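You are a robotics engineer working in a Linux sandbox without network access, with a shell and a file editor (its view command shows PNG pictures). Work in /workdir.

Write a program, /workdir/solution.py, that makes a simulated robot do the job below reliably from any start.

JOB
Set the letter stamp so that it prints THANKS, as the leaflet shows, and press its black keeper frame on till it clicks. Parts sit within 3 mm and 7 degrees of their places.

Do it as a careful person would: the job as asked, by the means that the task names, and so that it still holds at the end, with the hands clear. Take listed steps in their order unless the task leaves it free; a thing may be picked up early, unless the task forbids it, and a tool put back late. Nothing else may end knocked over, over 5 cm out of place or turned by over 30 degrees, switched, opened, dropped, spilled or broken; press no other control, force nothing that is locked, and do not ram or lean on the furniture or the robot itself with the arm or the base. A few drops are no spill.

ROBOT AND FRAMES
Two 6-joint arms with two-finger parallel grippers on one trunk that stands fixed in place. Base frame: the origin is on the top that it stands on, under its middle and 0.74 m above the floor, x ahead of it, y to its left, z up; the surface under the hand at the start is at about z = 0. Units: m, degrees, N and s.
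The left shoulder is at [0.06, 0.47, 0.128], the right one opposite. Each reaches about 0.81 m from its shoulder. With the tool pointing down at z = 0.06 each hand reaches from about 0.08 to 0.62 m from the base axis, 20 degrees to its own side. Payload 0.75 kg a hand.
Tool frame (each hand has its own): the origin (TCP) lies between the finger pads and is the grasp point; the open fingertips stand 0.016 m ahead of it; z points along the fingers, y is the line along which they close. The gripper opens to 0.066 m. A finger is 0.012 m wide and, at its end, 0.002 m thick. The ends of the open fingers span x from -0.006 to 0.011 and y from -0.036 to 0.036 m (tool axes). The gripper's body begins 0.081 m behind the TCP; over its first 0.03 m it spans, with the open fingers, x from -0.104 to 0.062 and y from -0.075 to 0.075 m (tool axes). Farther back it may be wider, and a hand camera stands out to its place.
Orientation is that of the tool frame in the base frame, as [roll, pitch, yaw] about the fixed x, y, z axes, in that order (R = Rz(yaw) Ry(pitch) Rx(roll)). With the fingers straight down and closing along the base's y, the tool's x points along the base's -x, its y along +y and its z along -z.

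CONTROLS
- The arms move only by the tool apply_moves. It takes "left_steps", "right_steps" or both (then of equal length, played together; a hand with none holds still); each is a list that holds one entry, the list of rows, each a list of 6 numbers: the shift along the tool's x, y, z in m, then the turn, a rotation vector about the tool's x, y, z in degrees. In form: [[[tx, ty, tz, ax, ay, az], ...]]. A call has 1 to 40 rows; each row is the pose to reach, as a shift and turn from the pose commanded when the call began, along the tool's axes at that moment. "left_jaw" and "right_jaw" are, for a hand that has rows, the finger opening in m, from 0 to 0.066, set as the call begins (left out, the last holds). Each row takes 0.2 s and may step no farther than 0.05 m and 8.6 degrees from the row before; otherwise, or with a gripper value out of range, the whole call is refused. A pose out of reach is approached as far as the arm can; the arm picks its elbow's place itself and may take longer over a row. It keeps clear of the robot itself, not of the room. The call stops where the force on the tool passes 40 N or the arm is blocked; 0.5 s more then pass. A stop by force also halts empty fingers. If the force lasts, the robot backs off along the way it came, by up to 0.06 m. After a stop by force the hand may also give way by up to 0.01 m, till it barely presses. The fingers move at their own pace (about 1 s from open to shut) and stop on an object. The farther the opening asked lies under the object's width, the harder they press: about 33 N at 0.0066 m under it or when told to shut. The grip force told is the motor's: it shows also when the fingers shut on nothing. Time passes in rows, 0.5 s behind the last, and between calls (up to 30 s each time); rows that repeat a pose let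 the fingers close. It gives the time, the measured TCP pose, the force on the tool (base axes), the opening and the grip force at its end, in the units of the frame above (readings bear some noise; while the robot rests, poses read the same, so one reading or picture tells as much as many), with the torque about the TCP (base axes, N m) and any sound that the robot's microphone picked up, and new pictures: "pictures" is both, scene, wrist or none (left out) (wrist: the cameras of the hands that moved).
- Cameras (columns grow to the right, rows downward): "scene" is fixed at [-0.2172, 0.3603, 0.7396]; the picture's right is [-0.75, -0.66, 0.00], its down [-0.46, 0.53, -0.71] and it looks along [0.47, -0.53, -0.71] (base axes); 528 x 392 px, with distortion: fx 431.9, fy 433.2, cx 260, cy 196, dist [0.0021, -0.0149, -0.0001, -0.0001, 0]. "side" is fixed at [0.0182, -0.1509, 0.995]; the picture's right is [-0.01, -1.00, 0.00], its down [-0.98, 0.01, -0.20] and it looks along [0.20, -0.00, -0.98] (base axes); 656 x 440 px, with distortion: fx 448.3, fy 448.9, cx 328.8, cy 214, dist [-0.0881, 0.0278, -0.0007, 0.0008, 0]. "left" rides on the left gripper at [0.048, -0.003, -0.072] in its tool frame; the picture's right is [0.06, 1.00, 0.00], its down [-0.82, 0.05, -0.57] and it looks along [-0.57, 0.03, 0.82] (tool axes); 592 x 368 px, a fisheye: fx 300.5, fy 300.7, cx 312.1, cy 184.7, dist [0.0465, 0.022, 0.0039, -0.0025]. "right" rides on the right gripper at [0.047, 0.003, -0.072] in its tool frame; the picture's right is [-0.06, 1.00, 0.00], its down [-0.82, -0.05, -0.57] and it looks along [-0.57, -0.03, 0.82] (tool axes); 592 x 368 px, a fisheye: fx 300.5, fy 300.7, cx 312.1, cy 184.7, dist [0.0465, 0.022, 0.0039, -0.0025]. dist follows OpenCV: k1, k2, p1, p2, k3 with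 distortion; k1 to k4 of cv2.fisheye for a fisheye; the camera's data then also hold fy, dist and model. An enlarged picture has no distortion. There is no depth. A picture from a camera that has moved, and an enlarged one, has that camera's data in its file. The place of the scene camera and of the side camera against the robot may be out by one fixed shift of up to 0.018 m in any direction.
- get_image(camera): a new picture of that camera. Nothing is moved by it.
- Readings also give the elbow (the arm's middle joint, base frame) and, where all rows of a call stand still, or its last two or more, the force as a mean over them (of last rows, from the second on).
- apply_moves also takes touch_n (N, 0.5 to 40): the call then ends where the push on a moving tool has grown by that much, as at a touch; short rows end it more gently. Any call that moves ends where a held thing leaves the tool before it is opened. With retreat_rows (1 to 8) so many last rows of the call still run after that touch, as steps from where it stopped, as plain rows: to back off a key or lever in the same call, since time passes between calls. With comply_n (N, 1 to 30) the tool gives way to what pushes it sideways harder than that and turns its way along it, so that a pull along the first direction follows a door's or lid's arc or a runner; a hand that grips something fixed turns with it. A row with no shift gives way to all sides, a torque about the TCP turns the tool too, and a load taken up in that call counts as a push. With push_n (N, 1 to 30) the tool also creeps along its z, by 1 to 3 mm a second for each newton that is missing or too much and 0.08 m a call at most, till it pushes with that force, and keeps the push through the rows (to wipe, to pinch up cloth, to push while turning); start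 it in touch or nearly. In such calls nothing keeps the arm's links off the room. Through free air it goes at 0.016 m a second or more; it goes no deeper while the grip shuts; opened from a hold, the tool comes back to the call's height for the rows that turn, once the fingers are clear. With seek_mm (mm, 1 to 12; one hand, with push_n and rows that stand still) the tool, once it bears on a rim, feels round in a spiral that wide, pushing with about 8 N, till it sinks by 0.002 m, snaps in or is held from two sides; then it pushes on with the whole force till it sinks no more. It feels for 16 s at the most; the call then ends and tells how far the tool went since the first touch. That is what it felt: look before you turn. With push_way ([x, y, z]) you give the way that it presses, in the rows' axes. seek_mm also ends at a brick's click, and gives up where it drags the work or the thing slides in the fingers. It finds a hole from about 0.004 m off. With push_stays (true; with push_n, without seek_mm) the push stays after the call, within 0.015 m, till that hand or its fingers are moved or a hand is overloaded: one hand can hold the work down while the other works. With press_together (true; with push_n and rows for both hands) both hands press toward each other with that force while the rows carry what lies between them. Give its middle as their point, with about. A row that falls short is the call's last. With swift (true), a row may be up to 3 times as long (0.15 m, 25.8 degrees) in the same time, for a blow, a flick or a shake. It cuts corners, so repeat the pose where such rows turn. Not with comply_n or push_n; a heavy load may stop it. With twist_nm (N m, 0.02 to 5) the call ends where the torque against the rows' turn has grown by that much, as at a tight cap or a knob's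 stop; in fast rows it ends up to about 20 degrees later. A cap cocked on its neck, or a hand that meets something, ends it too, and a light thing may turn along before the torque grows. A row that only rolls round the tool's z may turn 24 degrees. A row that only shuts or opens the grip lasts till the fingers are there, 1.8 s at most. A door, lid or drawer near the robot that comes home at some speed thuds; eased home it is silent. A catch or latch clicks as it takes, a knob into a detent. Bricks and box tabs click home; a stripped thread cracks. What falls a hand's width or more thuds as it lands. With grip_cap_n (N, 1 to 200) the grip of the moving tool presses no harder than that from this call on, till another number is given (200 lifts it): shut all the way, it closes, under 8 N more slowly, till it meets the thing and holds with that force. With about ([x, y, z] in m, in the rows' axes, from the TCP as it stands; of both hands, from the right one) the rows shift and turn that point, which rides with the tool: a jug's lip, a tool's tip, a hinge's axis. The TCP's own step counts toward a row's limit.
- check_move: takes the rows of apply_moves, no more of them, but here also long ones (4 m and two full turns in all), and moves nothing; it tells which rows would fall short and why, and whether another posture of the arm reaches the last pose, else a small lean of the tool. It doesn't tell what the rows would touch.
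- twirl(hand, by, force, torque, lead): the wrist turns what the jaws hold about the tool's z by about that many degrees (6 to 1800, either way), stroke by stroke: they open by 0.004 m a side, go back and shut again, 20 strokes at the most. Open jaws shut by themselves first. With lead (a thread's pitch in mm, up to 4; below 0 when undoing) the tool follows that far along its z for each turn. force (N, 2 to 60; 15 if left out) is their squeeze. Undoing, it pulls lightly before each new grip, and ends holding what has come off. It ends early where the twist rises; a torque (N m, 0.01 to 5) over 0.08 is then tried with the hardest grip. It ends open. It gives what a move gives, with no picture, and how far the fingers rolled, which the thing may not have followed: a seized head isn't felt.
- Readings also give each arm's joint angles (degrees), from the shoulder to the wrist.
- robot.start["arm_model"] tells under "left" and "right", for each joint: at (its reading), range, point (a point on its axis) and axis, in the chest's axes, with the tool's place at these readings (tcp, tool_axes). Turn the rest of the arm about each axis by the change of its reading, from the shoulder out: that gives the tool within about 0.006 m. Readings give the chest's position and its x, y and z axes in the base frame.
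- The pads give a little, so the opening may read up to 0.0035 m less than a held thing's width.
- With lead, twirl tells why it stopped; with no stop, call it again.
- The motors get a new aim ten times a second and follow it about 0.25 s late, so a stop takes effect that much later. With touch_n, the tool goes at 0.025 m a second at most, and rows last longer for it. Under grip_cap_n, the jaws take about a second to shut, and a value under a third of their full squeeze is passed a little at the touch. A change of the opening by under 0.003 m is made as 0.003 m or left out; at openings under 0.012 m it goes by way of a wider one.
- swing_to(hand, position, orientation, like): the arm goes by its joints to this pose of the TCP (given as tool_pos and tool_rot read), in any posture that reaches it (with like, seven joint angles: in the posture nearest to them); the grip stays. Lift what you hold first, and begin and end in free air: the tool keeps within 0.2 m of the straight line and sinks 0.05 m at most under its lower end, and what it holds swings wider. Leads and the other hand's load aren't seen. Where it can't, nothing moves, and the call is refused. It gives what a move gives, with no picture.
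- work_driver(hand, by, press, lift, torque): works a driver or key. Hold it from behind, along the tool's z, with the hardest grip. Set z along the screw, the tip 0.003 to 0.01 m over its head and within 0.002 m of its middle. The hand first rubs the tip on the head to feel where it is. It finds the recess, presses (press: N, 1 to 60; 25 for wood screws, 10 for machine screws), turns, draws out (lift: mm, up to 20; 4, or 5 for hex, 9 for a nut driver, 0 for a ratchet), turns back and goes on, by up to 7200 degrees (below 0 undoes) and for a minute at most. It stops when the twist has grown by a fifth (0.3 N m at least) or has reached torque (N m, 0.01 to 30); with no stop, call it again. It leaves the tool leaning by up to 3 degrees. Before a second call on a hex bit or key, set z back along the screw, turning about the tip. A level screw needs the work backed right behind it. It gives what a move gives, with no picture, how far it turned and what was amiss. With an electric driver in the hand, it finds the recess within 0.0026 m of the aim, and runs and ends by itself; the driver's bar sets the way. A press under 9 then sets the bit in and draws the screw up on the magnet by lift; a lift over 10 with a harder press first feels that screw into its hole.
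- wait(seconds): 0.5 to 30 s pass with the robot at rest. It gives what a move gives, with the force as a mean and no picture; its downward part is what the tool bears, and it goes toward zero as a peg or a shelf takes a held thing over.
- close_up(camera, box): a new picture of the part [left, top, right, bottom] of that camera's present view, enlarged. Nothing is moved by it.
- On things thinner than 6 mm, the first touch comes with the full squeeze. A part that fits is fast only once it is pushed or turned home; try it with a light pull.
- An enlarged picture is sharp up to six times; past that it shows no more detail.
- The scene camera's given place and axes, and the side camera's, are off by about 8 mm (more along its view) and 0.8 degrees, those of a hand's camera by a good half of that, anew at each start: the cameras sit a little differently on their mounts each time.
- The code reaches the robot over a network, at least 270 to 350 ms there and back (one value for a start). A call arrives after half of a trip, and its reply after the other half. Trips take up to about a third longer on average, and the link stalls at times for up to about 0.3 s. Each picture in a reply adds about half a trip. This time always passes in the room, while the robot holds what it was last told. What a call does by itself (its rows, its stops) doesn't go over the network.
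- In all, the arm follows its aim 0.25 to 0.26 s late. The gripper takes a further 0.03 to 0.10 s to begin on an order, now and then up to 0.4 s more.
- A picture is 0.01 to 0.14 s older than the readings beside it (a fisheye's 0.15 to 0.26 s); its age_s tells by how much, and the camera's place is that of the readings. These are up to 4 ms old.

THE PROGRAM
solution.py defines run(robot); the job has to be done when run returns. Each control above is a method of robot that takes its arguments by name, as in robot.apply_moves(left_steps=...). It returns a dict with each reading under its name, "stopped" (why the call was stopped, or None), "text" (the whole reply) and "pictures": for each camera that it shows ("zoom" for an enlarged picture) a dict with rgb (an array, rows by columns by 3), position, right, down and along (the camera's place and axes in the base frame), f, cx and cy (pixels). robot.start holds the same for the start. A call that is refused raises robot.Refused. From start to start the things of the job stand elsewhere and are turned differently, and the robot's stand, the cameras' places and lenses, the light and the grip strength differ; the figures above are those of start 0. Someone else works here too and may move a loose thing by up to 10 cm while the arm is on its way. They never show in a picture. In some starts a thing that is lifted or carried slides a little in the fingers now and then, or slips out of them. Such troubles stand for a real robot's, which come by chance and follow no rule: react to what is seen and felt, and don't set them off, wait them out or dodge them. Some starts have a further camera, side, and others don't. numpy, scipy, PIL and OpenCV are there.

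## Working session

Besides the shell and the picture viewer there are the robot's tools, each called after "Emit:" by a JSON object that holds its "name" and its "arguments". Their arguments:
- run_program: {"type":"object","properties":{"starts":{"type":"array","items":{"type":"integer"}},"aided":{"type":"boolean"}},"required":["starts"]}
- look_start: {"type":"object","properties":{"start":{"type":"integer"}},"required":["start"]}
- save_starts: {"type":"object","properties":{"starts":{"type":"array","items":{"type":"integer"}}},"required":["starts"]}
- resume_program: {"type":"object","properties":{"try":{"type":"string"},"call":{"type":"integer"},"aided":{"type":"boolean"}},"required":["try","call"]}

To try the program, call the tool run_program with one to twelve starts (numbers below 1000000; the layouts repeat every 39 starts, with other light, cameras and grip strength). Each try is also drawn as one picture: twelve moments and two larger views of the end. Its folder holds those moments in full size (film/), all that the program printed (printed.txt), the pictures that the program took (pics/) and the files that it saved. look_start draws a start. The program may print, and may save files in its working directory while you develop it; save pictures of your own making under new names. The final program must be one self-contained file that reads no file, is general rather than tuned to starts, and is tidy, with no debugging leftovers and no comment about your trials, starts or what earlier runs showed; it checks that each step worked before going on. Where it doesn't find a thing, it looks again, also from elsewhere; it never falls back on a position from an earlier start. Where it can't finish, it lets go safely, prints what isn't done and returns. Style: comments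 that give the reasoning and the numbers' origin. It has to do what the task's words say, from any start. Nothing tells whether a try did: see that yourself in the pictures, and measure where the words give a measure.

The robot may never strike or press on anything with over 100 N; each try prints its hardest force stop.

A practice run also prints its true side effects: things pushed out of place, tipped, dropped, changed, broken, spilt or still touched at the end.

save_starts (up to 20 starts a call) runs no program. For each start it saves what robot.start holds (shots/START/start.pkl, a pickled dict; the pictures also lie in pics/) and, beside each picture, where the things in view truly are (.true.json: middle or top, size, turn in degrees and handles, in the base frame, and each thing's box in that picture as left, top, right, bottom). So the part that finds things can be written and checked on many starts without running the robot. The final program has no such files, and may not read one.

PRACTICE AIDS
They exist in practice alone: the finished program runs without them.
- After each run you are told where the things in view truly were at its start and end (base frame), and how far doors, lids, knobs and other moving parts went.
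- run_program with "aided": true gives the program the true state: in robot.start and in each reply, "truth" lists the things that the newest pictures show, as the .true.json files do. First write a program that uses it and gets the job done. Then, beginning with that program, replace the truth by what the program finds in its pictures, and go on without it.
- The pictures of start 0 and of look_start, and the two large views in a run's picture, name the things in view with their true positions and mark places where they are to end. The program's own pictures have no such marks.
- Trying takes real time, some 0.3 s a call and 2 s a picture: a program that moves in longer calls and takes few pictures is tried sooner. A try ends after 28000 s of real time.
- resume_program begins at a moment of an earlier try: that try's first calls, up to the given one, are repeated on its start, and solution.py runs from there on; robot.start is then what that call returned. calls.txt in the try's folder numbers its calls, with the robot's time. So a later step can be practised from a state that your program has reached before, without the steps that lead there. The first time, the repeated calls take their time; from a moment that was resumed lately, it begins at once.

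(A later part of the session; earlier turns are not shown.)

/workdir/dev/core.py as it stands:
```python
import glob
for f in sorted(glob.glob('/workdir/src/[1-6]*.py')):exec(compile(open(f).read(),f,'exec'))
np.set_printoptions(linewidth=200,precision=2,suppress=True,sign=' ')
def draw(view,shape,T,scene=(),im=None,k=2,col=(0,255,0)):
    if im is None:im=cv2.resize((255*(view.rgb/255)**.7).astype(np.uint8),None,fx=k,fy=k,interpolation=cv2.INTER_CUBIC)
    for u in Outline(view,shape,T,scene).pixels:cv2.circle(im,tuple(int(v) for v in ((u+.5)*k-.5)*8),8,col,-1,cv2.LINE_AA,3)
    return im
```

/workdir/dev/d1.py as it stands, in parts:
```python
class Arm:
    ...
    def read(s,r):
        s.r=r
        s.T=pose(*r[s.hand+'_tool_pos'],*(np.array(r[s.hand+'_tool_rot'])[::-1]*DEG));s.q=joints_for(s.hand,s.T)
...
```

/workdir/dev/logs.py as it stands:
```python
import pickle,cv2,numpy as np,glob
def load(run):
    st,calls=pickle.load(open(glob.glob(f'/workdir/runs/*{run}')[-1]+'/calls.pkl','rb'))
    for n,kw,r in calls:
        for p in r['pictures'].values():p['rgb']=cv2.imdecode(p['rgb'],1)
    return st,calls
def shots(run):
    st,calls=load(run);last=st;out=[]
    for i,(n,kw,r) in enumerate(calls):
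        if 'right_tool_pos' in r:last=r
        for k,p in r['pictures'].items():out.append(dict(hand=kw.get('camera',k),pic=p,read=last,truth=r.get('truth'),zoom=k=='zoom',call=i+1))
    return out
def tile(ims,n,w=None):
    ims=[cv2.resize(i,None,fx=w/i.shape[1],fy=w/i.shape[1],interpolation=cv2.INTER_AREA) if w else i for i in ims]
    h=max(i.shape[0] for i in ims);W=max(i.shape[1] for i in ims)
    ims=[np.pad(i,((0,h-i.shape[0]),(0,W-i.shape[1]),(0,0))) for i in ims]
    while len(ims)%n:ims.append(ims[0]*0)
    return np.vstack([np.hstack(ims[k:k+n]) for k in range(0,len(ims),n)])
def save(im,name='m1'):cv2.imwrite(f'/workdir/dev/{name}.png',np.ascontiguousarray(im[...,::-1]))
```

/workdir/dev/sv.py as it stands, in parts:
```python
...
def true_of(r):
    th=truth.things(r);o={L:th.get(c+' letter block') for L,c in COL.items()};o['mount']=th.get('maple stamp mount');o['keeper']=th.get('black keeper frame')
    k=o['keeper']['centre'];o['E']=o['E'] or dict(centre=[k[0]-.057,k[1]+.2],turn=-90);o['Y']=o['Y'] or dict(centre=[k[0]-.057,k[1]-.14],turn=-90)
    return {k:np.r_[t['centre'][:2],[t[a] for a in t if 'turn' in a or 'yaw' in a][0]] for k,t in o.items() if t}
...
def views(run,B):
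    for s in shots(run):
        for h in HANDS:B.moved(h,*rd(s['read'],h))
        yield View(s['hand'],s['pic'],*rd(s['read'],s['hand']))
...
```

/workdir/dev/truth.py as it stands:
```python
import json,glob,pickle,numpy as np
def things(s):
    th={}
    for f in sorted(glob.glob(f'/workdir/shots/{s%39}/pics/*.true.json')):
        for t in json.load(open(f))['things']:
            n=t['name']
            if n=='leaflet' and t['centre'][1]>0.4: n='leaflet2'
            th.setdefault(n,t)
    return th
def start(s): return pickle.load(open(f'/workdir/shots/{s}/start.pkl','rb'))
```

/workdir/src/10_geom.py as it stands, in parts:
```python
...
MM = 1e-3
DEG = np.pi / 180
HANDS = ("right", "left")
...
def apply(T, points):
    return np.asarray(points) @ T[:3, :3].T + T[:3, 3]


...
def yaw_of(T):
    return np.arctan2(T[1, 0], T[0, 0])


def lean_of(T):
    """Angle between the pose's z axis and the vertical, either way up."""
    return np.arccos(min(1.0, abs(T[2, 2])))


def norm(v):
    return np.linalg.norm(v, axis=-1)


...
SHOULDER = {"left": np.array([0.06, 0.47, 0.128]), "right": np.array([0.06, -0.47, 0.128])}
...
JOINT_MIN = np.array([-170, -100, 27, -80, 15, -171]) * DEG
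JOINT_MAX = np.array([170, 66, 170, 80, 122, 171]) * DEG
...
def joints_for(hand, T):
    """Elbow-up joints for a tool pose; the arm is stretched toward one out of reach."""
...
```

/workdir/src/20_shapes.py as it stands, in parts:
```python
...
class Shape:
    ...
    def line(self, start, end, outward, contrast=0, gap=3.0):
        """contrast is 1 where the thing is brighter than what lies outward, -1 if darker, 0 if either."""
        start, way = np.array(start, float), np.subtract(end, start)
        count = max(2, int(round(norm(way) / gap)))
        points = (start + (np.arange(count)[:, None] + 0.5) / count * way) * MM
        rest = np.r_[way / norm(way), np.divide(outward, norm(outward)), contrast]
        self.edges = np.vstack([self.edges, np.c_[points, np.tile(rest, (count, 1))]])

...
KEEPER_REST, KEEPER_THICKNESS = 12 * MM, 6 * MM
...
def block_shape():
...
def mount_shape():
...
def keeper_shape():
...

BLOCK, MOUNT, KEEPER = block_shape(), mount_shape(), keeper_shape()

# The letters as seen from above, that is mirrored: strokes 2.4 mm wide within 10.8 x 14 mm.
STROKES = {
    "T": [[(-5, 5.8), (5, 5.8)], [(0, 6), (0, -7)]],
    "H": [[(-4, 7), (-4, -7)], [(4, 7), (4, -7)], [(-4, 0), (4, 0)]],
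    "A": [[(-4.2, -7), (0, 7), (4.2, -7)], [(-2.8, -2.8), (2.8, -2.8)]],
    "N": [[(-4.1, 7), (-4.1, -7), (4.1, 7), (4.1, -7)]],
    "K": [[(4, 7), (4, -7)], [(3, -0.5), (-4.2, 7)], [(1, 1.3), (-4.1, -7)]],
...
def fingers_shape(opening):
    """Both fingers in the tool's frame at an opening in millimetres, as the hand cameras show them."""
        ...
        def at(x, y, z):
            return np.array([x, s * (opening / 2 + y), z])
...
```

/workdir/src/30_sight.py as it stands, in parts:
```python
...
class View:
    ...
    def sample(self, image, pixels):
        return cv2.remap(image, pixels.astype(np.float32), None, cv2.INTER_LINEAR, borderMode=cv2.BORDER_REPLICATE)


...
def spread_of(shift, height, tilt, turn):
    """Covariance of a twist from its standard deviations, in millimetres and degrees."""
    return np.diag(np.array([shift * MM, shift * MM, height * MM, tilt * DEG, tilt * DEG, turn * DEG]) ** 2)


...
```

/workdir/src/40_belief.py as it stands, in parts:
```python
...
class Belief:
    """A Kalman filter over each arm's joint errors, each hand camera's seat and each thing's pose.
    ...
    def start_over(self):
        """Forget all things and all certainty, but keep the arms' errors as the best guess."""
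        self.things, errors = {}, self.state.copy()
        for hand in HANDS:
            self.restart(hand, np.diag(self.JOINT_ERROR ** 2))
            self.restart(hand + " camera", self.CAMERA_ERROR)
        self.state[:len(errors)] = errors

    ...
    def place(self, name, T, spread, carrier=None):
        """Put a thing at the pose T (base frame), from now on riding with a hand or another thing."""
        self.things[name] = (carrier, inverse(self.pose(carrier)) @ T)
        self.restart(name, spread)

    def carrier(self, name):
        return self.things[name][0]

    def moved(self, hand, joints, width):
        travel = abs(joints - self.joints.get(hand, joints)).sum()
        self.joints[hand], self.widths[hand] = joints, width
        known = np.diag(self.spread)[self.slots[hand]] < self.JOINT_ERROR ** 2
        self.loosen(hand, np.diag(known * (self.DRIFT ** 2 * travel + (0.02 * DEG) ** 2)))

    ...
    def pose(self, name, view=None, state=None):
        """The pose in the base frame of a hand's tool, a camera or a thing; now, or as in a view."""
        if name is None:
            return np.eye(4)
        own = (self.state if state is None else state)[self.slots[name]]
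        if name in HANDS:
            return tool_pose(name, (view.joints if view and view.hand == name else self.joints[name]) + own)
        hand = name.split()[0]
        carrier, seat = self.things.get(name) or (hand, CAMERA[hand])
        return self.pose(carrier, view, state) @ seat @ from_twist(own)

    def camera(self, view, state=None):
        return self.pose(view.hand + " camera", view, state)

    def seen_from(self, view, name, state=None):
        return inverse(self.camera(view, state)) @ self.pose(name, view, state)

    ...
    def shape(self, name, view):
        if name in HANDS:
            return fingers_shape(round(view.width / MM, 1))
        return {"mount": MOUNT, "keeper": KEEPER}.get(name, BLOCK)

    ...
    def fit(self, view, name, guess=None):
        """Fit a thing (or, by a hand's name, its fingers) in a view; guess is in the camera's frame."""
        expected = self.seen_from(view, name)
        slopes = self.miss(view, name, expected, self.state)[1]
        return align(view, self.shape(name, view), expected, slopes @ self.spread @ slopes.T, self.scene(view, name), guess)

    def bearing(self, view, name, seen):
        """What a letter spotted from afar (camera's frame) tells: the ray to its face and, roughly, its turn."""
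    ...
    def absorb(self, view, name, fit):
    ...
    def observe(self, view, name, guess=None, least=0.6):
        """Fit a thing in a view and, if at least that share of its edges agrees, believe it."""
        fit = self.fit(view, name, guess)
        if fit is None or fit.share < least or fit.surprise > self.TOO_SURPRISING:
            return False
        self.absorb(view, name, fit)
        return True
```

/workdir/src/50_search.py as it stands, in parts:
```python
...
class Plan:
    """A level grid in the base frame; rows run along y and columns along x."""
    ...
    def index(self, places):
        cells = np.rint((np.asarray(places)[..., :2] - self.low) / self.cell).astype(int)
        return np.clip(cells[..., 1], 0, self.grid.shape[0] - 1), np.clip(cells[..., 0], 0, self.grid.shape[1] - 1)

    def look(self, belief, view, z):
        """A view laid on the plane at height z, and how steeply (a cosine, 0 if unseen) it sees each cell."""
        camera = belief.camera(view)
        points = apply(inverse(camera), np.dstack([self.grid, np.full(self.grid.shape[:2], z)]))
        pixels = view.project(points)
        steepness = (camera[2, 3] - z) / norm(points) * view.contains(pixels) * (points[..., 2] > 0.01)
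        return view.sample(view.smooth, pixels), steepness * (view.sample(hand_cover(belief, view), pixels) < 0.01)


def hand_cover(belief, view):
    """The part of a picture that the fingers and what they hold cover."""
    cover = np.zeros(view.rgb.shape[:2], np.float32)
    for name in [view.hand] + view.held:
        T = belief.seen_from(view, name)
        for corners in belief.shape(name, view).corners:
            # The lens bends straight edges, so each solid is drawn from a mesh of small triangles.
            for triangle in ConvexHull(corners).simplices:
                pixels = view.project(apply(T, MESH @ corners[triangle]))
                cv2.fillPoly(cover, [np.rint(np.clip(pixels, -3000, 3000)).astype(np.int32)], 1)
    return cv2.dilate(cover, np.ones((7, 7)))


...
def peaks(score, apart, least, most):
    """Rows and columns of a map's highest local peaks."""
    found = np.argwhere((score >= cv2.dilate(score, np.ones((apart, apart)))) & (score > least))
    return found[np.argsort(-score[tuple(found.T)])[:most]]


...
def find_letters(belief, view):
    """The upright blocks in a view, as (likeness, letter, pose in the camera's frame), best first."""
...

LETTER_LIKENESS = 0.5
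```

View /workdir/dev/m1.png

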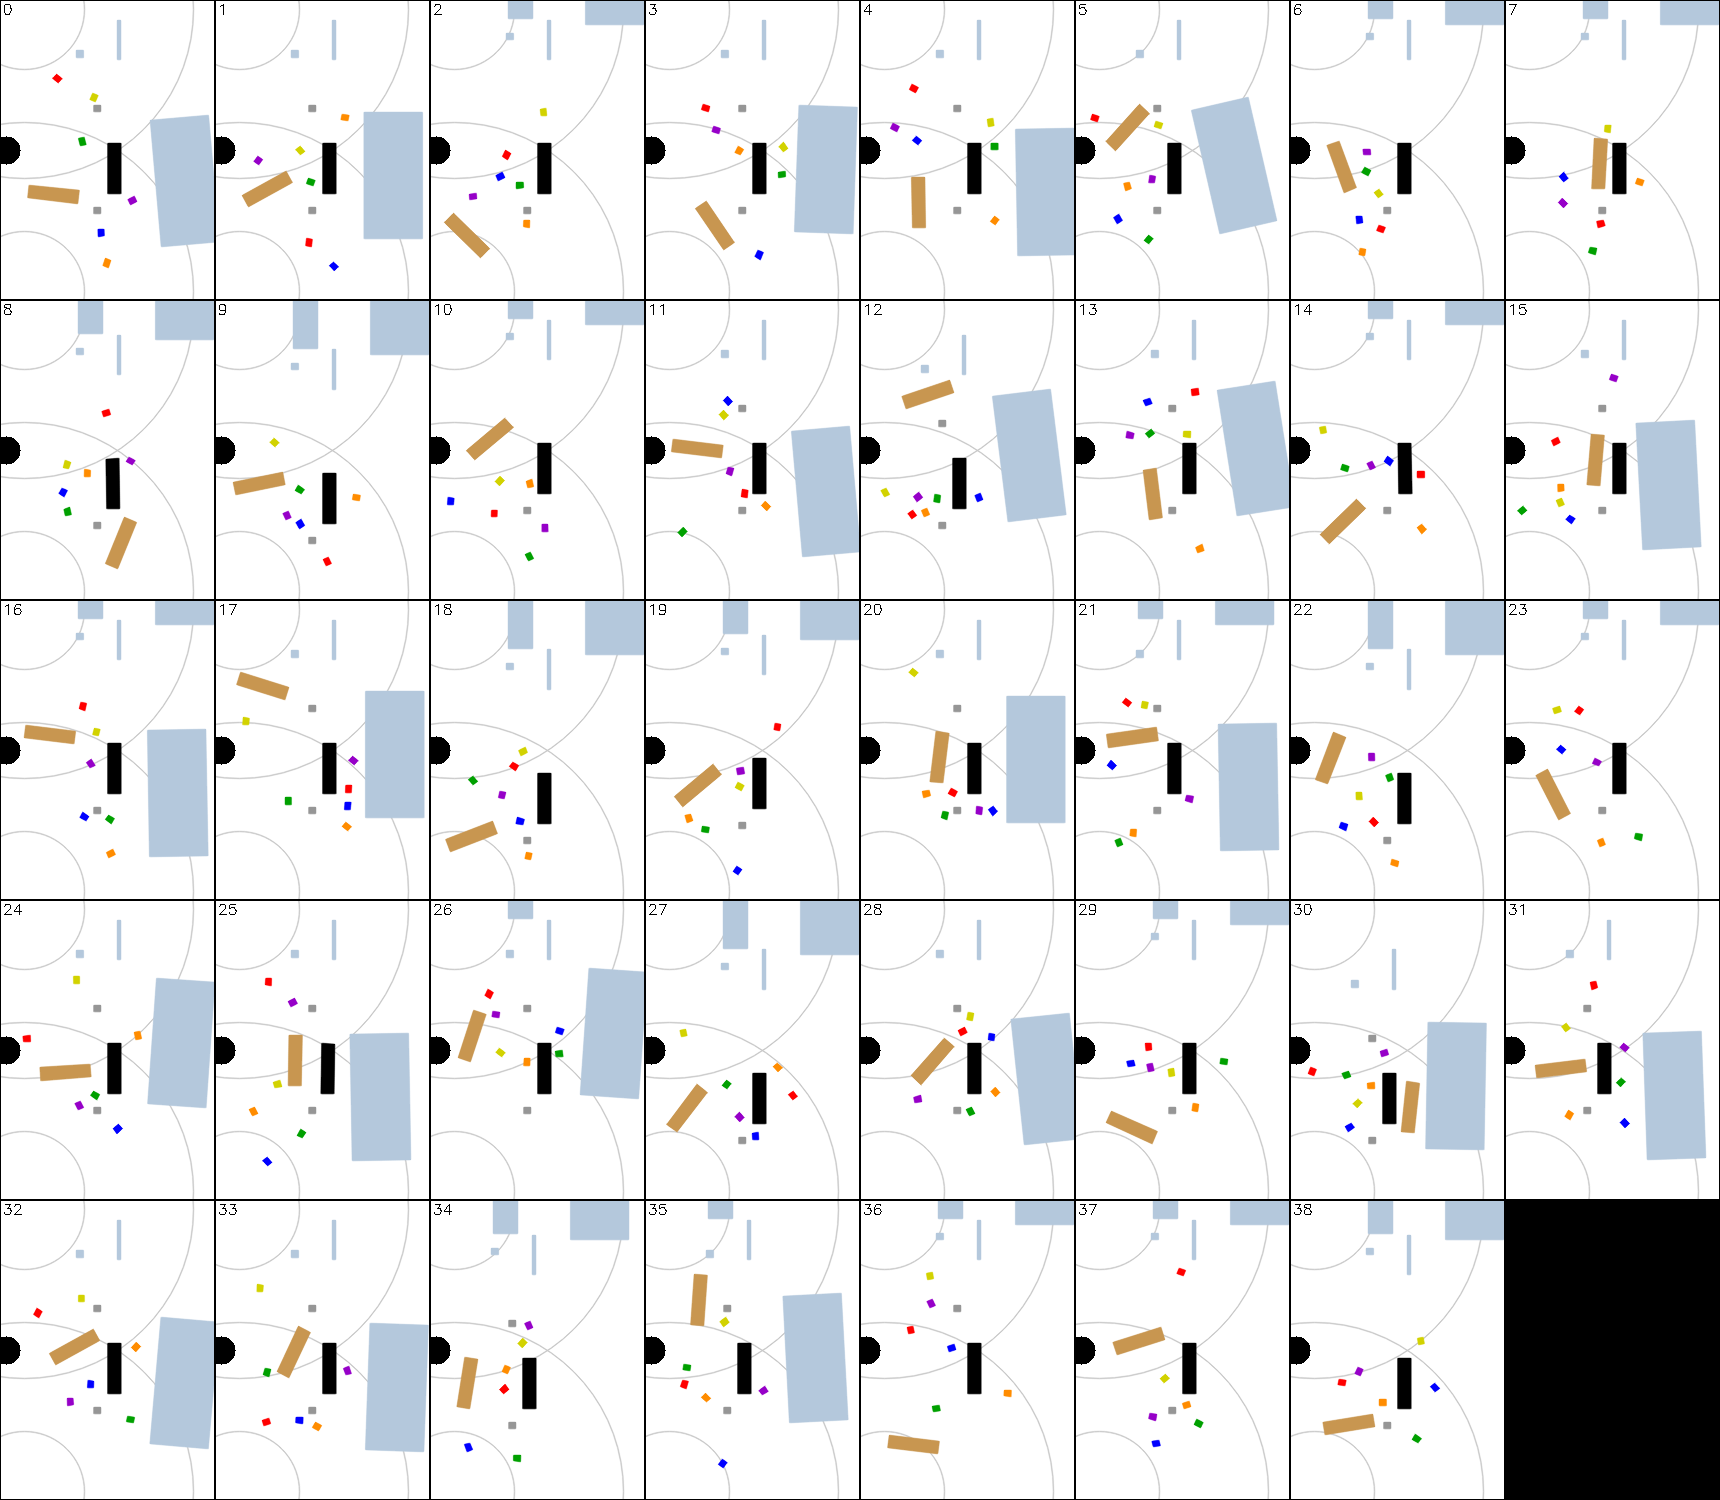

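```bash
cd /workdir; cat dev/c1.py; head -c 2500 runs/009_start9/printed.txt
```

```text
import pickle
class Arm:
    def __init__(s,robot,hand):
        s.robot,s.hand=robot,hand
        s.read(robot.start);s.aim=s.T.copy();s.trim=np.zeros((2,6));s.way=np.ones(6,int)
    def read(s,r):
        s.r=r
        s.T=pose(*r[s.hand+'_tool_pos'],*(np.array(r[s.hand+'_tool_rot'])[::-1]*DEG));s.q=joints_for(s.hand,s.T)
    def swing(s,T):
        r=s.robot.swing_to(hand=s.hand,position=T[:3,3].tolist(),orientation=Rotation.from_matrix(T[:3,:3]).as_euler('xyz',degrees=True).tolist())
        s.read(r);s.aim=T.copy()
    def lead(s,q,way):
        fore=FOREARM*np.sin(q[1]+q[2]);reach=fore+UPPER_ARM*np.sin(q[1])+ELBOW_OFFSET*np.cos(q[1])
        sag=np.array([0,2.6*reach,1.6*fore,0,0,0]);play=np.array([.4,1.7*reach,.65,.15,.22,.35])
        return (play*(2*way-1)-sag)*DEG+s.trim[way,np.arange(6)]
    def move(s,T,step=.025,dead=.02*DEG):
        q0=s.q.copy();lead=joints_for(s.hand,s.aim)-s.q;last=q0.copy();aims=[];moved=np.zeros(6,bool)
        for P in path_between(s.hand,s.T,T,step):
            q=joints_for(s.hand,P);go=abs(q-last)>dead;s.way[go]=(q>last)[go];last[go]=q[go];moved|=go
            aims.append(tool_pose(s.hand,last+np.where(moved,s.lead(q,s.way),lead)))
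        aims.append(aims[-1])
        rows=[(to_twist(inverse(s.aim)@a)*[1,1,1,1/DEG,1/DEG,1/DEG]).tolist() for a in aims]
        r=s.robot.apply_moves(**{s.hand+'_steps':[rows]});s.aim=aims[-1];s.read(r)
        err=last-s.q
        s.trim[s.way,np.arange(6)]+=np.where(moved,.7*err,0)
        D.append((s.hand,q0,last,s.q.copy(),joints_for(s.hand,s.aim),s.way.copy(),r[s.hand+'_joint angles'],T,s.T))
        return to_twist(inverse(T)@s.T)
D=[]
def run(robot):
    rng=np.random.default_rng(0)
    for hand,spots in (('right',([.25,-.25],[.2,-.1],[.25,.03])),('left',([.2,.15],))):
        A=Arm(robot,hand)
        if hand=='right':
            B=Arm(robot,'left');B.swing(pose(.3,.3,.25)@DOWN)
        else:
            A=B;R.move(pose(.3,-.3,.2)@DOWN)
        R=A
        if hand=='right':A.swing(pose(*spots[0],.15)@DOWN)
        for c in spots:
            C=pose(*c,.08,.5)@DOWN
            A.move(raised(C,.03));out=[]
            for k in range(6):
                T=pose(*rng.normal(0,.002,3))@C;es=[]
                for it in range(6):
                    G=T.copy()
                    if it: G[:3,:3]=A.T[:3,:3]
                    A.move(G,.01);e=(A.T-T)[:3,3]*1e3;es.append(e)
                    if abs(e).max()<.25:break
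                A.move(raised(A.T,-.012),.004);e=(A.T-raised(T,-.012))[:3,3]*1e3
                print(hand,c,' '.join('%.1f'%norm(x) for x in es),'descent',e.round(1))
                A.move(raised(C,.01))
            print((A.trim/DEG).round(2).tolist())
            A.move(raised(C,.05))
    pickle.dump(D,open('D.pkl','wb'))
right [0.25, -0.25] 2.2 0.5 0.8 2.7 0.9 0.7 descent [ 0.1  0.7 -0.4]
right [0.25, -0.25] 1.2 1.1 1.4 0.9 0.7 1.9 descent [ 0.6 -0.3  1.6]
right [0.25, -0.25] 1.2 1.2 1.1 1.1 1.4 0.6 descent [-0.2  1.3  0.6]
right [0.25, -0.25] 1.2 1.5 0.8 0.6 1.5 1.4 descent [ 0.6 -0.2 -1.4]
right [0.25, -0.25] 1.3 2.0 1.4 1.0 0.8 0.4 descent [-0.8 -0.1 -0. ]
right [0.25, -0.25] 1.0 1.3 0.5 1.2 1.1 0.8 descent [0.1 1.  0.7]
[[-0.19, 0.27, 0.23, 0.02, 0.03, -0.2], [-0.12, 0.2, -0.36, -0.2, -0.43, -0.3]]
right [0.2, -0.1] 2.3 1.4 1.3 0.8 0.5 1.1 descent [ 1.  -0.5 -1. ]
right [0.2, -0.1] 0.8 1.0 1.2 1.1 0.8 0.8 descent [-0.1  0.   2.4]
right [0.2, -0.1] 1.8 0.3 descent [-1.1  0.3 -0.6]
right [0.2, -0.1] 1.9 2.2 0.7 1.5 1.3 1.0 descent [-0.2  0.8  1.7]
right [0.2, -0.1] 0.7 0.5 1.3 1.3 1.0 1.3 descent [-0.1  0.1 -1.6]
right [0.2, -0.1] 0.9 1.4 0.4 0.4 1.4 1.3 descent [-0.2 -0.1  2.4]
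[[0.07, 0.29, 0.17, 0.16, 0.03, 0.37], [-0.02, 0.05, -0.39, -0.08, -0.14, -0.13]]
right [0.25, 0.03] 1.4 1.2 3.6 0.8 0.8 0.8 descent [1.2 0.4 1.5]
right [0.25, 0.03] 2.1 1.9 2.9 0.6 4.0 0.9 descent [-0.8 -0.5 -0.1]
right [0.25, 0.03] 1.2 2.3 3.2 0.8 1.0 1.9 descent [-0.2 -0.3 -1. ]
right [0.25, 0.03] 3.8 1.4 2.2 1.9 1.0 0.8 descent [-0.6 -0.5  3.2]
right [0.25, 0.03] 1.9 2.4 0.9 0.8 0.3 2.9 descent [-0.2  1.   2.7]
right [0.25, 0.03] 1.8 0.6 0.9 4.0 0.9 1.6 descent [ 0.2 -0.6 -2.1]
[[0.13, 0.22, 0.27, 0.17, 0.04, 0.12], [0.0, -0.12, -0.05, -0.14, -0.21, 0.06]]
left [0.2, 0.15] 1.7 1.0 1.3 0.9 1.6 1.5 descent [ 0.6  1.7 -0.5]
left [0.2, 0.15] 0.7 1.7 0.7 0.7 0.8 2.0 descent [ 1.1 -1.   3.5]
left [0.2, 0.15] 1.6 1.4 1.7 0.6 0.5 0.4 descent [0.3 0.  0.3]
left [0.2, 0.15] 1.2 0.4 0.5 1.2 0.5 1.3 descent [0.1 1.1 0.5]
left [0.2, 0.15] 2.1 1.0 0.9 1.7 1.0 0.7 descent [0.4 1.6 1.7]
left [0.2, 0.15] 2.8 1.9 0.2 descent [ 0.5  0.4 -0.2]
[[0.34, 0.09, 0.4, 0.23, 0.16, 0.24], [-0.19, 0.08, -0.18, -0.14, -0.44, -0.12]]
```

```bash
cd /workdir/dev; cat > t2.py <<'E'
from sv import *
B=Belief();V=[v for i,v in zip(range(7),views('011_start35',B))]
save(tile([v.rgb.astype(np.uint8) for v in (V[1],V[2],V[5],V[6])],2))
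E
python3 t2.py
```

```text
(no output)
```

View /workdir/dev/m1.png

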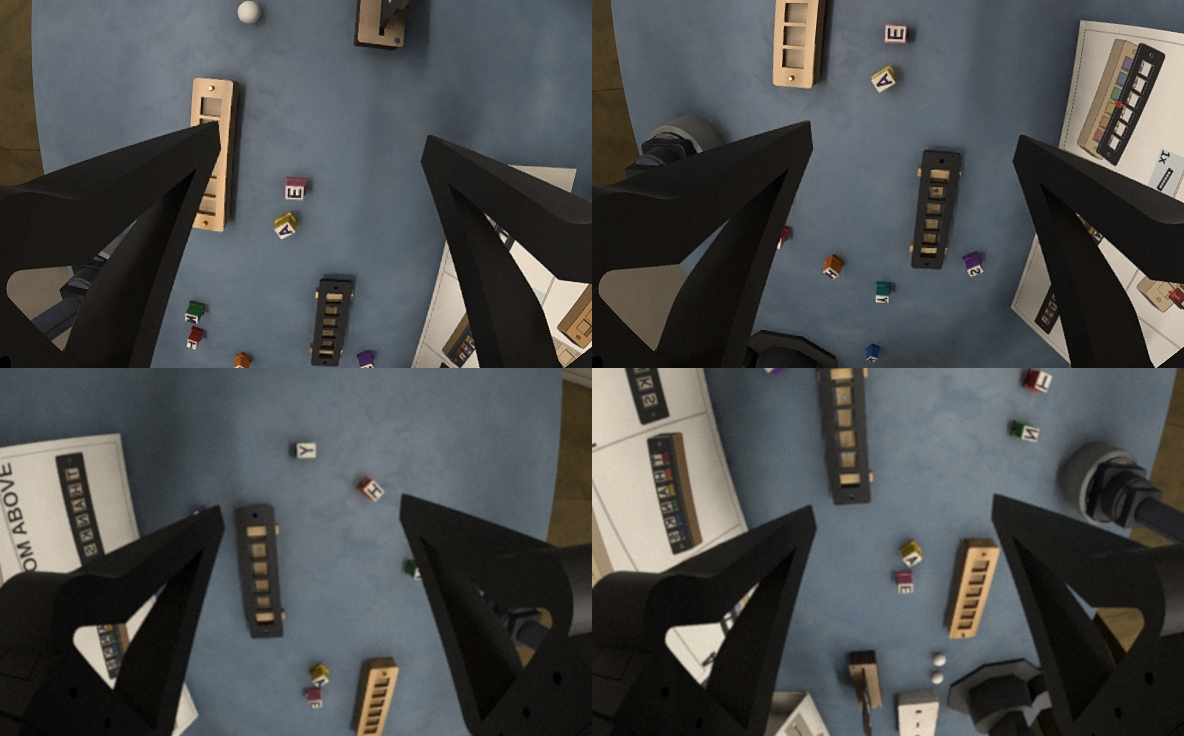

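```bash
cd /workdir; python3 - <<'E'
s=open('src/50_search.py').read()
s=s.replace("LETTER_LIKENESS = 0.5","LETTER_LIKENESS = 0.8      # real faces reach 0.85 and more, the leaflet's slanted drawings stay below")
s=s.replace('''def hand_cover(belief, view):''','''    def mosaic(self, belief, views, z, feature):
        """feature(image) of the view that sees each cell most steeply, and which cells are seen at all."""
        best, out = np.full(self.grid.shape[:2], 0.5), None
        for view in views:
            image, steepness = self.look(belief, view, z)
            values, steepness = feature(image), cv2.erode(steepness, np.ones((3, 3)))
            out = np.zeros_like(values) if out is None else out
            out[steepness > best] = values[steepness > best]
            best = np.maximum(best, steepness)
        return out, best > 0.5


def hand_cover(belief, view):''')
s=s.replace('''        return view.sample(view.smooth, pixels), steepness * (view.sample(hand_cover(belief, view), pixels) < 0.01)


    def mosaic''','''        return view.sample(view.smooth, pixels), steepness * (view.sample(hand_cover(belief, view), pixels) < 0.01)

    def mosaic''')
s+='''

TABLE = Plan((-0.02, -0.5), (0.64, 0.5), 2 * MM)


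def edge_ways(image):
    """The way across each cell's edge as cosine and sine of twice its angle, so that it is the same
    whichever side is brighter. Its length goes from 0 on the plain table to 1 on any clear edge."""
    shade = np.log(image + 12)
    dx, dy = (cv2.Sobel(shade, -1, *order) / 8 for order in ((1, 0), (0, 1)))
    return np.dstack([(dx ** 2 - dy ** 2).sum(2), (2 * dx * dy).sum(2)]) / ((dx ** 2 + dy ** 2).sum(2)[..., None] + 0.06 ** 2)


def find_bars(belief, views, shape, bottom):
    """Where a level bar with six openings may lie, as (score, pose), best first."""
    edges = shape.edges[shape.edges[:, 2] > shape.edges[:, 2].max() - 0.1 * MM]
    ways = TABLE.mosaic(belief, views, bottom + edges[0, 2], edge_ways)[0]
    ways = cv2.split(cv2.GaussianBlur(ways, (0, 0), 0.7))
    yaws, scores = np.arange(0, 180, 3) * DEG, []
    for yaw in yaws:
        groups = []      # the rails' edges and the rungs' edges must both be there
        for group, across in ((abs(edges[:, 3]) > 0.5, yaw + np.pi / 2), (abs(edges[:, 3]) < 0.5, yaw)):
            cells = np.rint(apply(pose(yaw=yaw), edges[group, :3]) / TABLE.cell).astype(int) + 45
            kernel = np.zeros((91, 91), np.float32)
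            np.add.at(kernel, (cells[:, 1], cells[:, 0]), 1 / group.sum())
            field = ways[0] * float(np.cos(2 * across)) + ways[1] * float(np.sin(2 * across))
            groups.append(np.maximum(cv2.filter2D(field, -1, kernel, borderType=cv2.BORDER_CONSTANT), 0))
        scores.append(np.sqrt(groups[0] * groups[1]))
    score, which = np.max(scores, 0), np.argmax(scores, 0)
    return [(score[r, c], pose(*TABLE.grid[r, c], bottom, yaws[which[r, c]])) for r, c in peaks(score, 31, 0.2, 8)]
'''
open('src/50_search.py','w').write(s)
E
cd dev; cat > t.py <<'E'
from sv import *
def calib(run,n=7):
    B=Belief();V=[v for i,v in zip(range(n),views(run,B))]
    for k in range(2):
        B.start_over()
        for v in V:
            B.moved(v.hand,v.joints,v.width);B.observe(v,v.hand)
            for sc,L,T in find_letters(B,v):
                if L not in B.things:B.place(L,B.camera(v)@T,spread_of(60,.1,.1,10))
                if L in SAME_UPSIDE_DOWN and T[:3,0]@B.seen_from(v,L)[:3,0]<0:T=T@pose(yaw=np.pi)
                f=B.bearing(v,L,T)
                if f.surprise<40:B.absorb(v,L,f)
    return B,V
if __name__=='__main__':
  M=[]
  for r in (2,5,35,37):
    tr=true_of(r);B,V=calib(f'011_start{r}')
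    for n,sh,z in(('mount',MOUNT,0),('keeper',KEEPER,KEEPER_REST)):
        t=time.time();F=find_bars(B,V,sh,z)
        print(r,n,'%.1fs'%(time.time()-t),tr[n],' '.join('%.2f(%.3f %.3f %.0f)'%(s,*T[:2,3],yaw_of(T)/DEG) for s,T in F[:5]))
    w=TABLE.mosaic(B,V,.0,edge_ways)[0]
    M.append(cv2.cvtColor(np.dstack([(np.arctan2(w[...,1],w[...,0])+np.pi)/np.pi*90,w[...,0]*0+255,norm(w)*255]).astype(np.uint8),cv2.COLOR_HSV2RGB)[::-1])
  save(tile(M,4))
E
python3 t.py
```

```text
2 mount 1.1s [  0.1   -0.28 136.  ] 0.72(0.112 -0.284 135) 0.54(0.366 -0.060 90) 0.40(0.606 -0.284 84) 0.35(0.612 -0.024 75) 0.27(0.628 -0.146 78)
2 keeper 1.1s [  0.36  -0.06 -90.  ] 0.68(0.108 -0.284 135) 0.58(0.368 -0.060 90) 0.34(0.610 -0.286 87) 0.33(0.620 -0.024 75) 0.29(0.638 -0.124 81)
5 mount 1.1s [  0.15   0.08  48.  ] 0.70(0.156 0.072 48) 0.56(0.310 -0.064 90) 0.46(0.504 -0.174 102) 0.23(0.596 -0.092 105) 0.21(0.522 0.456 9)
5 keeper 1.0s [  0.31  -0.06 -90.  ] 0.66(0.154 0.072 48) 0.63(0.312 -0.062 90) 0.50(0.510 -0.176 102) 0.41(0.496 -0.078 93) 0.21(0.606 -0.090 108)
35 mount 1.2s [  0.16   0.17  86.  ] 0.65(0.154 0.174 87) 0.52(0.306 -0.060 90) 0.52(0.526 -0.174 93) 0.46(0.524 -0.130 93) 0.40(0.534 -0.002 84)
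35 keeper 1.2s [  0.31  -0.06 -90.  ] 0.65(0.150 0.172 87) 0.55(0.308 -0.060 90) 0.51(0.532 -0.174 93) 0.47(0.530 -0.128 93) 0.45(0.540 0.000 84)
37 mount 1.1s [   0.19    0.03 -162.  ] 0.69(0.198 0.032 18) 0.54(0.364 -0.060 90) 0.41(0.588 -0.298 90) 0.40(0.592 -0.232 84) 0.32(0.596 0.012 78)
37 keeper 1.2s [  0.36  -0.06 -90.  ] 0.65(0.366 -0.058 90) 0.62(0.198 0.032 18) 0.40(0.598 -0.250 87) 0.34(0.604 0.012 75) 0.32(0.616 -0.130 75)
```

View /workdir/dev/m1.png

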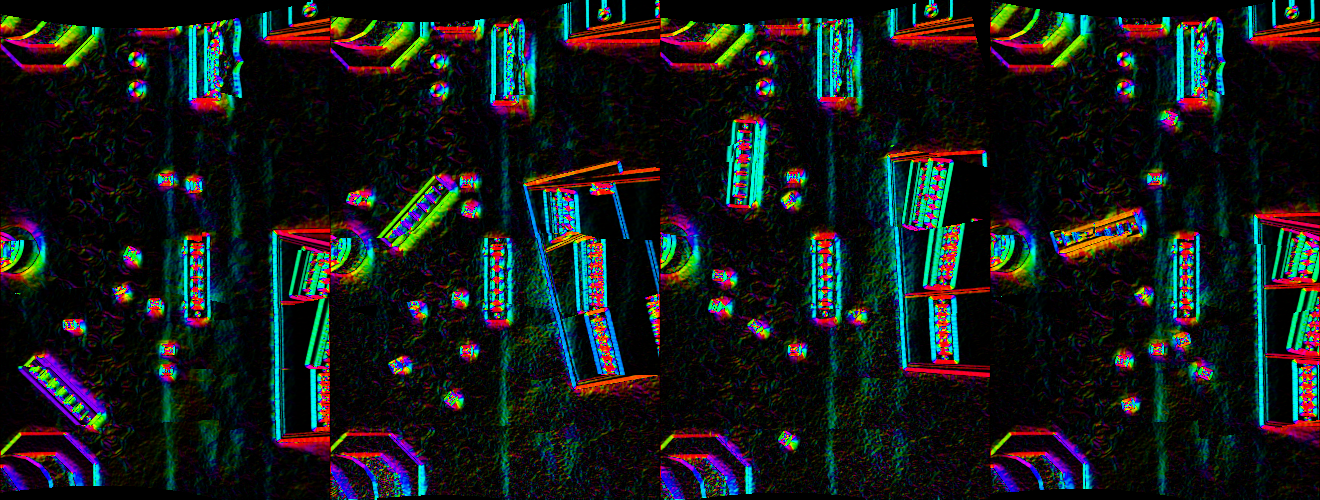

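```bash
cd /workdir/dev; cat > t2.py <<'E'
from t import *
M=[];M2=[]
for r in (2,5,35,37):
    B,V=calib(f'011_start{r}')
    for v in V:
        img,st=TABLE.look(B,v,0);v.smooth=(v.smooth+5)/(np.median(img[st>.6],0)+5)
    w,seen=TABLE.mosaic(B,V,.0,lambda im:np.log(im))
    ch=w-w.mean(2,keepdims=True)
    M.append(np.clip(norm(ch)*500,0,255).astype(np.uint8)[::-1,:,None].repeat(3,2));M2.append(np.clip(128+w*100,0,255).astype(np.uint8)[::-1])
save(tile(M+M2,4))
E
python3 t2.py
```

```text
(no output)
```

View /workdir/dev/m1.png

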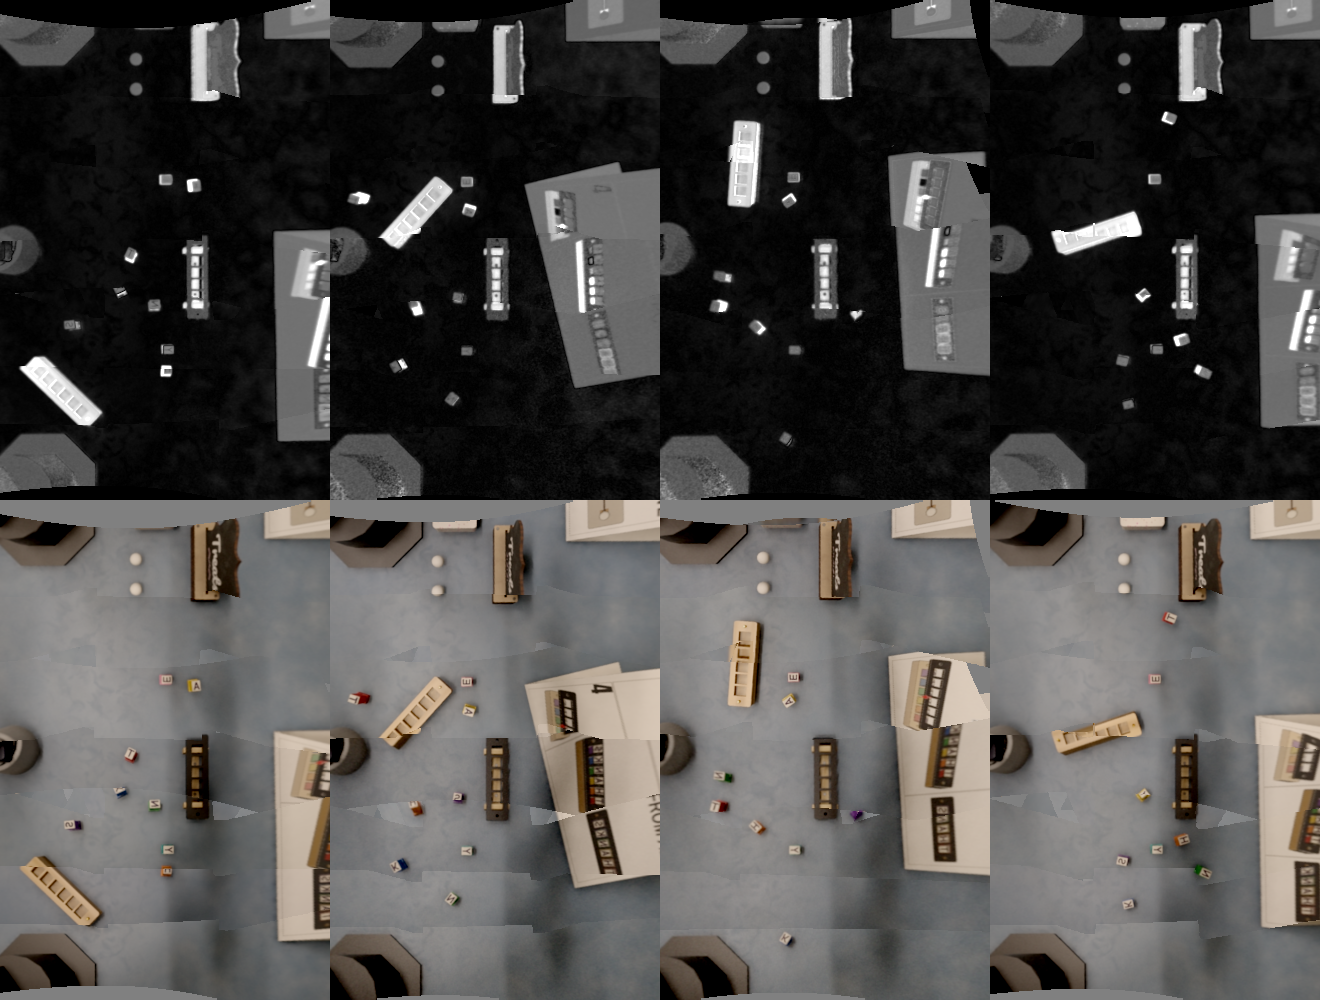

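```bash
cd /workdir; python3 - <<'E'
s=open('src/50_search.py').read()
s=s.replace('''feature(image) of the view that''','''feature(image, seen) of the view that''')
s=s.replace("values, steepness = feature(image), cv2.erode(steepness, np.ones((3, 3)))","values, steepness = feature(image, steepness > 0.5), cv2.erode(steepness, np.ones((3, 3)))")
s=s.replace("def edge_ways(image):","""def tints(image, seen):
    \"\"\"Colour apart from brightness, counted from the table's, which fills most of a view."""+'"""'+"""
    shade = np.log(image + 5)
    shade -= shade.mean(2, keepdims=True)
    return shade - np.median(shade[seen], 0)


def edge_ways(image, _):""")
s=s[:s.index('def find_bars')]+'''def find_bar(belief, views, name):
    """The pose of the mount or the keeper, or None. Both are bars with six openings and bare table
    round them, unlike their drawings in the leaflet; only the mount is maple."""
    shape, bottom = (MOUNT, 0) if name == "mount" else (KEEPER, KEEPER_REST)
    edges = shape.edges[shape.edges[:, 2] > shape.edges[:, 2].max() - 0.1 * MM]
    ways, tint = (TABLE.mosaic(belief, views, bottom + edges[0, 2], feature)[0] for feature in (edge_ways, tints))
    ways = cv2.split(cv2.GaussianBlur(ways, (0, 0), 0.7))
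    yaws, scores = np.arange(0, 180, 3) * DEG, []
    for yaw in yaws:
        groups = []      # the rails' edges and the rungs' edges must both be there
        for group, across in ((abs(edges[:, 3]) > 0.5, yaw + np.pi / 2), (abs(edges[:, 3]) < 0.5, yaw)):
            cells = np.rint(apply(pose(yaw=yaw), edges[group, :3]) / TABLE.cell).astype(int) + 45
            kernel = np.zeros((91, 91), np.float32)
            np.add.at(kernel, (cells[:, 1], cells[:, 0]), 1 / group.sum())
            field = ways[0] * float(np.cos(2 * across)) + ways[1] * float(np.sin(2 * across))
            groups.append(np.maximum(cv2.filter2D(field, -1, kernel, borderType=cv2.BORDER_CONSTANT), 0))
        scores.append(np.sqrt(groups[0] * groups[1]))
    score, which = np.max(scores, 0), np.argmax(scores, 0)
    for cell in map(tuple, peaks(score, 31, 0.3, 8)):
        T = pose(*TABLE.grid[cell], bottom, yaws[which[cell]])
        rails, beside = (tint[TABLE.index(apply(T, [(x * MM, s * y * MM, 0) for x in range(-70, 71, 5) for s in (-1, 1)]))]
                         for y in (16, 42))
        maple = np.median(rails[:, 0] - rails[:, 2]) > MAPLE
        if np.mean(norm(beside) < NOT_TABLE) > 0.3 and maple == (name == "mount"):
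            return T
    return None


NOT_TABLE = 0.12      # the table's own tints stay under 0.08, shadows included; grey things show 0.17 and more
MAPLE = 0.55          # red over blue: about 0.8 for the mount and 0.3 for the black keeper
'''
open('src/50_search.py','w').write(s)
E
cat > src/60_room.py <<'E'


# ---------------------------------------------------------------- what is in the way

LEAFLET_RISE, LEAFLET_TOP = 2.0, 0.27      # it leans back by 27 degrees
TALL_CLUTTER, LOW_CLUTTER = 0.145, 0.032   # the chalkboard's height; and a block's, which is more than a ball's
TRUNK_RADIUS = 0.035


def survey_clutter(belief, views):
    """How high the things that are not part of the job stand over each cell of the table."""
    tint, seen = TABLE.mosaic(belief, views, 0, tints)
    covered = seen & (norm(tint) > NOT_TABLE) & (grown(heights_of(belief, belief.things), 0.016) == 0)
    covered = cv2.morphologyEx(covered.astype(np.uint8), cv2.MORPH_OPEN, np.ones((5, 5)))
    heights = np.zeros(covered.shape, np.float32)
    # The keeper's cradle stays behind; the robot's feet are flat, and it keeps clear of the rest by itself.
    heights[grown(heights_of(belief, ["keeper"]), 0.004) > 0] = KEEPER_REST
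    for middle, radius in (((0, 0), 0.06), (SHOULDER["left"][:2], 0.13), (SHOULDER["right"][:2], 0.13)):
        away = norm(TABLE.grid - middle)
        heights[away < radius - 0.015], covered[away < radius + 0.01] = 0.02, 0
    count, labels = cv2.connectedComponents(covered)
    for label in range(1, count):
        part = labels == label
        places = TABLE.grid[part]
        if np.ptp(places[:, 1]) > 0.3:
            rows = np.flatnonzero(part.any(1))
            front = TABLE.grid[rows, part[rows].argmax(1)].astype(np.float32)
            dx, dy, x, y = cv2.fitLine(front, cv2.DIST_WELSCH, 0.003, 1e-4, 1e-3).ravel()
            behind = (TABLE.grid - (x, y)) @ np.array([dy, -dx]) * np.sign(dy)
            beside = (TABLE.grid - (x, y)) @ np.array([dx, dy])
            part = (beside > beside[part].min()) & (beside < beside[part].max())
            heights = np.maximum(heights, np.clip(behind * LEAFLET_RISE, 0, LEAFLET_TOP) * part)
        else:
            heights[part] = TALL_CLUTTER if len(places) * TABLE.cell ** 2 > 0.045 ** 2 else LOW_CLUTTER
    return grown(heights.astype(np.float32), 0.008)


def grown(heights, margin):
    size = 2 * int(round(margin / TABLE.cell)) + 1
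    return cv2.dilate(heights, cv2.getStructuringElement(cv2.MORPH_ELLIPSE, (size, size)))


def heights_of(belief, names):
    heights = np.zeros(TABLE.grid.shape[:2], np.float32)
    solids = [apply(belief.pose(name), corners) for name in names for corners in shape_of(name).corners]
    for corners in sorted(solids, key=lambda c: c[:, 2].max()):
        outline = cv2.convexHull(np.rint((corners[:, :2] - TABLE.low) / TABLE.cell * 8).astype(np.int32))
        cv2.fillConvexPoly(heights, outline, float(corners[:, 2].max()), shift=3)
    return heights


@lru_cache(maxsize=None)
def hand_points(opening):
    """Points over the fingers at an opening, the gripper's body and the wrist, in the tool's frame."""
    points = []
    for back in (0, 6, 12, 18, 26, 36, 50, 70):
        for x in np.linspace(-0.3 - 0.36 * back, 9.5 + 0.2 * back, 4):
            points += [(x, s * (opening / MM / 2 + y), 15.5 - back) for s in (-1, 1) for y in (0.1 * back, 2.2 + 0.42 * back)]
    points += [(x, y, z) for x in np.linspace(-104, 62, 9) for y in np.linspace(-75, 75, 9) for z in (-81, -111)]
    points += [(x, y, -65) for x in (35, 65) for y in (-22, 0, 22)]      # the camera
    points += [(55 * np.cos(a), 55 * np.sin(a), z) for a in np.arange(12) * 30 * DEG for z in (-150, -200)]
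    return np.array(points) * MM


class Obstacles:
    """The clutter and the job's things but for some, to judge tool poses against."""

    def __init__(self, belief, clutter, without=()):
        standing = [name for name in belief.things if name not in without and belief.carrier(name) not in without]
        self.heights = np.maximum(clutter, heights_of(belief, standing))
        self.near, self.wide = grown(self.heights, 0.002), grown(self.heights, 0.008)

    def gap(self, points, heights):
        return (points[:, 2] - heights[TABLE.index(points)]).min()

    def strain(self, hand, T, opening):
        """How awkward a tool pose is; infinite if the arm can't take it or would touch something."""
        q = joints_for(hand, T)
        # Reaching close in, the upper arm leans back, and a wall stands 0.13 m beside the shoulder.
        lean_back = np.sin(q[1]) * np.sin(q[0]) * np.sign(SHOULDER[hand][1])
        if (q < JOINT_MIN).any() or (q > JOINT_MAX).any() or lean_back > 0.25:
            return np.inf
        points = apply(T, hand_points(opening))
        trunk = norm(points[:, :2]).min() - TRUNK_RADIUS
        if trunk < 0 or self.gap(points, self.near) < 0.5 * MM:
            return np.inf
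        spare = np.minimum(q - JOINT_MIN, JOINT_MAX - q) / (np.array([10, 10, 25, 20, 15, 10]) * DEG)
        tight = np.r_[spare, trunk / 0.03, (0.25 - lean_back) / 0.1]
        return (np.maximum(1 - tight, 0) ** 2).sum() + (self.gap(points, self.wide) < 0.5 * MM) + (lean_of(T) / (25 * DEG)) ** 2
E
python3 - <<'E'
s=open('/workdir/src/20_shapes.py').read()
s=s.replace('''BLOCK, MOUNT, KEEPER = block_shape(), mount_shape(), keeper_shape()
''','''BLOCK, MOUNT, KEEPER = block_shape(), mount_shape(), keeper_shape()


def shape_of(name):
    """The things are named "mount", "keeper" and by their letters."""
    return {"mount": MOUNT, "keeper": KEEPER}.get(name, BLOCK)

''')
open('/workdir/src/20_shapes.py','w').write(s)
s=open('/workdir/src/40_belief.py').read()
s=s.replace('''        if name in HANDS:
            return fingers_shape(round(view.width / MM, 1))
        return {"mount": MOUNT, "keeper": KEEPER}.get(name, BLOCK)
''','''        return fingers_shape(round(view.width / MM, 1)) if name in HANDS else shape_of(name)
''')
open('/workdir/src/40_belief.py','w').write(s)
E
cd dev; cat > t2.py <<'E'
from t import *
M=[];ims=[]
for r in (2,5,35,37):
    B,V=calib(f'011_start{r}');tr=true_of(r)
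    for n in('mount','keeper'):
        T=find_bar(B,V,n);B.place(n,T,spread_of(3,.1,.1,2));line=[]
        tint=TABLE.mosaic(B,V,.02,tints)[0];rails=tint[TABLE.index(apply(T, [(x * MM, s * 16 * MM, 0) for x in range(-70, 71, 5) for s in (-1, 1)]))]
        for v in V:
            f=B.fit(v,n)
            if f:
                line.append('%.2f/%d/%.0f'%(f.share,f.count,f.surprise))
                if f.share>.6 and f.surprise<40:B.absorb(v,n,f)
        T=B.pose(n);print(r,n,'%.2f'%np.median(rails[:,0]-rails[:,2]),(T[:2,3]-tr[n][:2])*1e3,'%.1f'%((yaw_of(T)/DEG-tr[n][2]+90)%180-90),*line)
    H=Obstacles(B,survey_clutter(B,V)).heights
    M.append(cv2.applyColorMap((np.sqrt(H/.27)*255).astype(np.uint8)[::-1],cv2.COLORMAP_TURBO)[...,::-1])
save(tile(M,4))
E
python3 t2.py
```

```text
2 mount 0.68 [ 7.9   1.76] -0.2 0.90/244/1 0.98/266/3 1.00/50/1
2 keeper 0.24 [ 5.9   0.07] 0.1 0.77/104/1 0.75/200/3 0.68/179/1 0.79/208/20 0.70/187/25 0.69/188/10 0.70/140/22
5 mount 0.64 [ 1.58 -0.11] -0.2 0.99/267/2 0.96/185/2 0.93/223/9 1.00/24/0 0.97/197/3 0.99/260/6 0.98/178/1
5 keeper 0.21 [-1.02 -0.18] 0.0 0.83/48/1 0.71/181/5 0.76/203/5 0.65/159/3 0.69/185/6 0.66/178/10 0.73/156/9
35 mount 0.61 [-3.79  1.74] -0.4 0.98/258/1 0.95/159/1 1.00/125/4 0.74/61/1 0.80/195/1 0.85/230/1
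35 keeper 0.22 [-6.33  1.03] -0.3 0.84/74/0 0.77/200/0 0.83/221/1 0.65/173/1 0.63/169/17 0.55/149/3 0.68/161/4
37 mount 0.70 [ 7.72 -2.03] 0.0 0.99/269/2 0.99/269/1 0.96/154/3 1.00/110/4 1.00/267/7 0.99/250/27 1.00/235/11
37 keeper 0.25 [ 6.32 -1.37] -0.2 0.88/82/1 0.72/191/14 0.71/190/15 0.78/202/11 0.72/193/2 0.68/185/5 0.72/157/12
```

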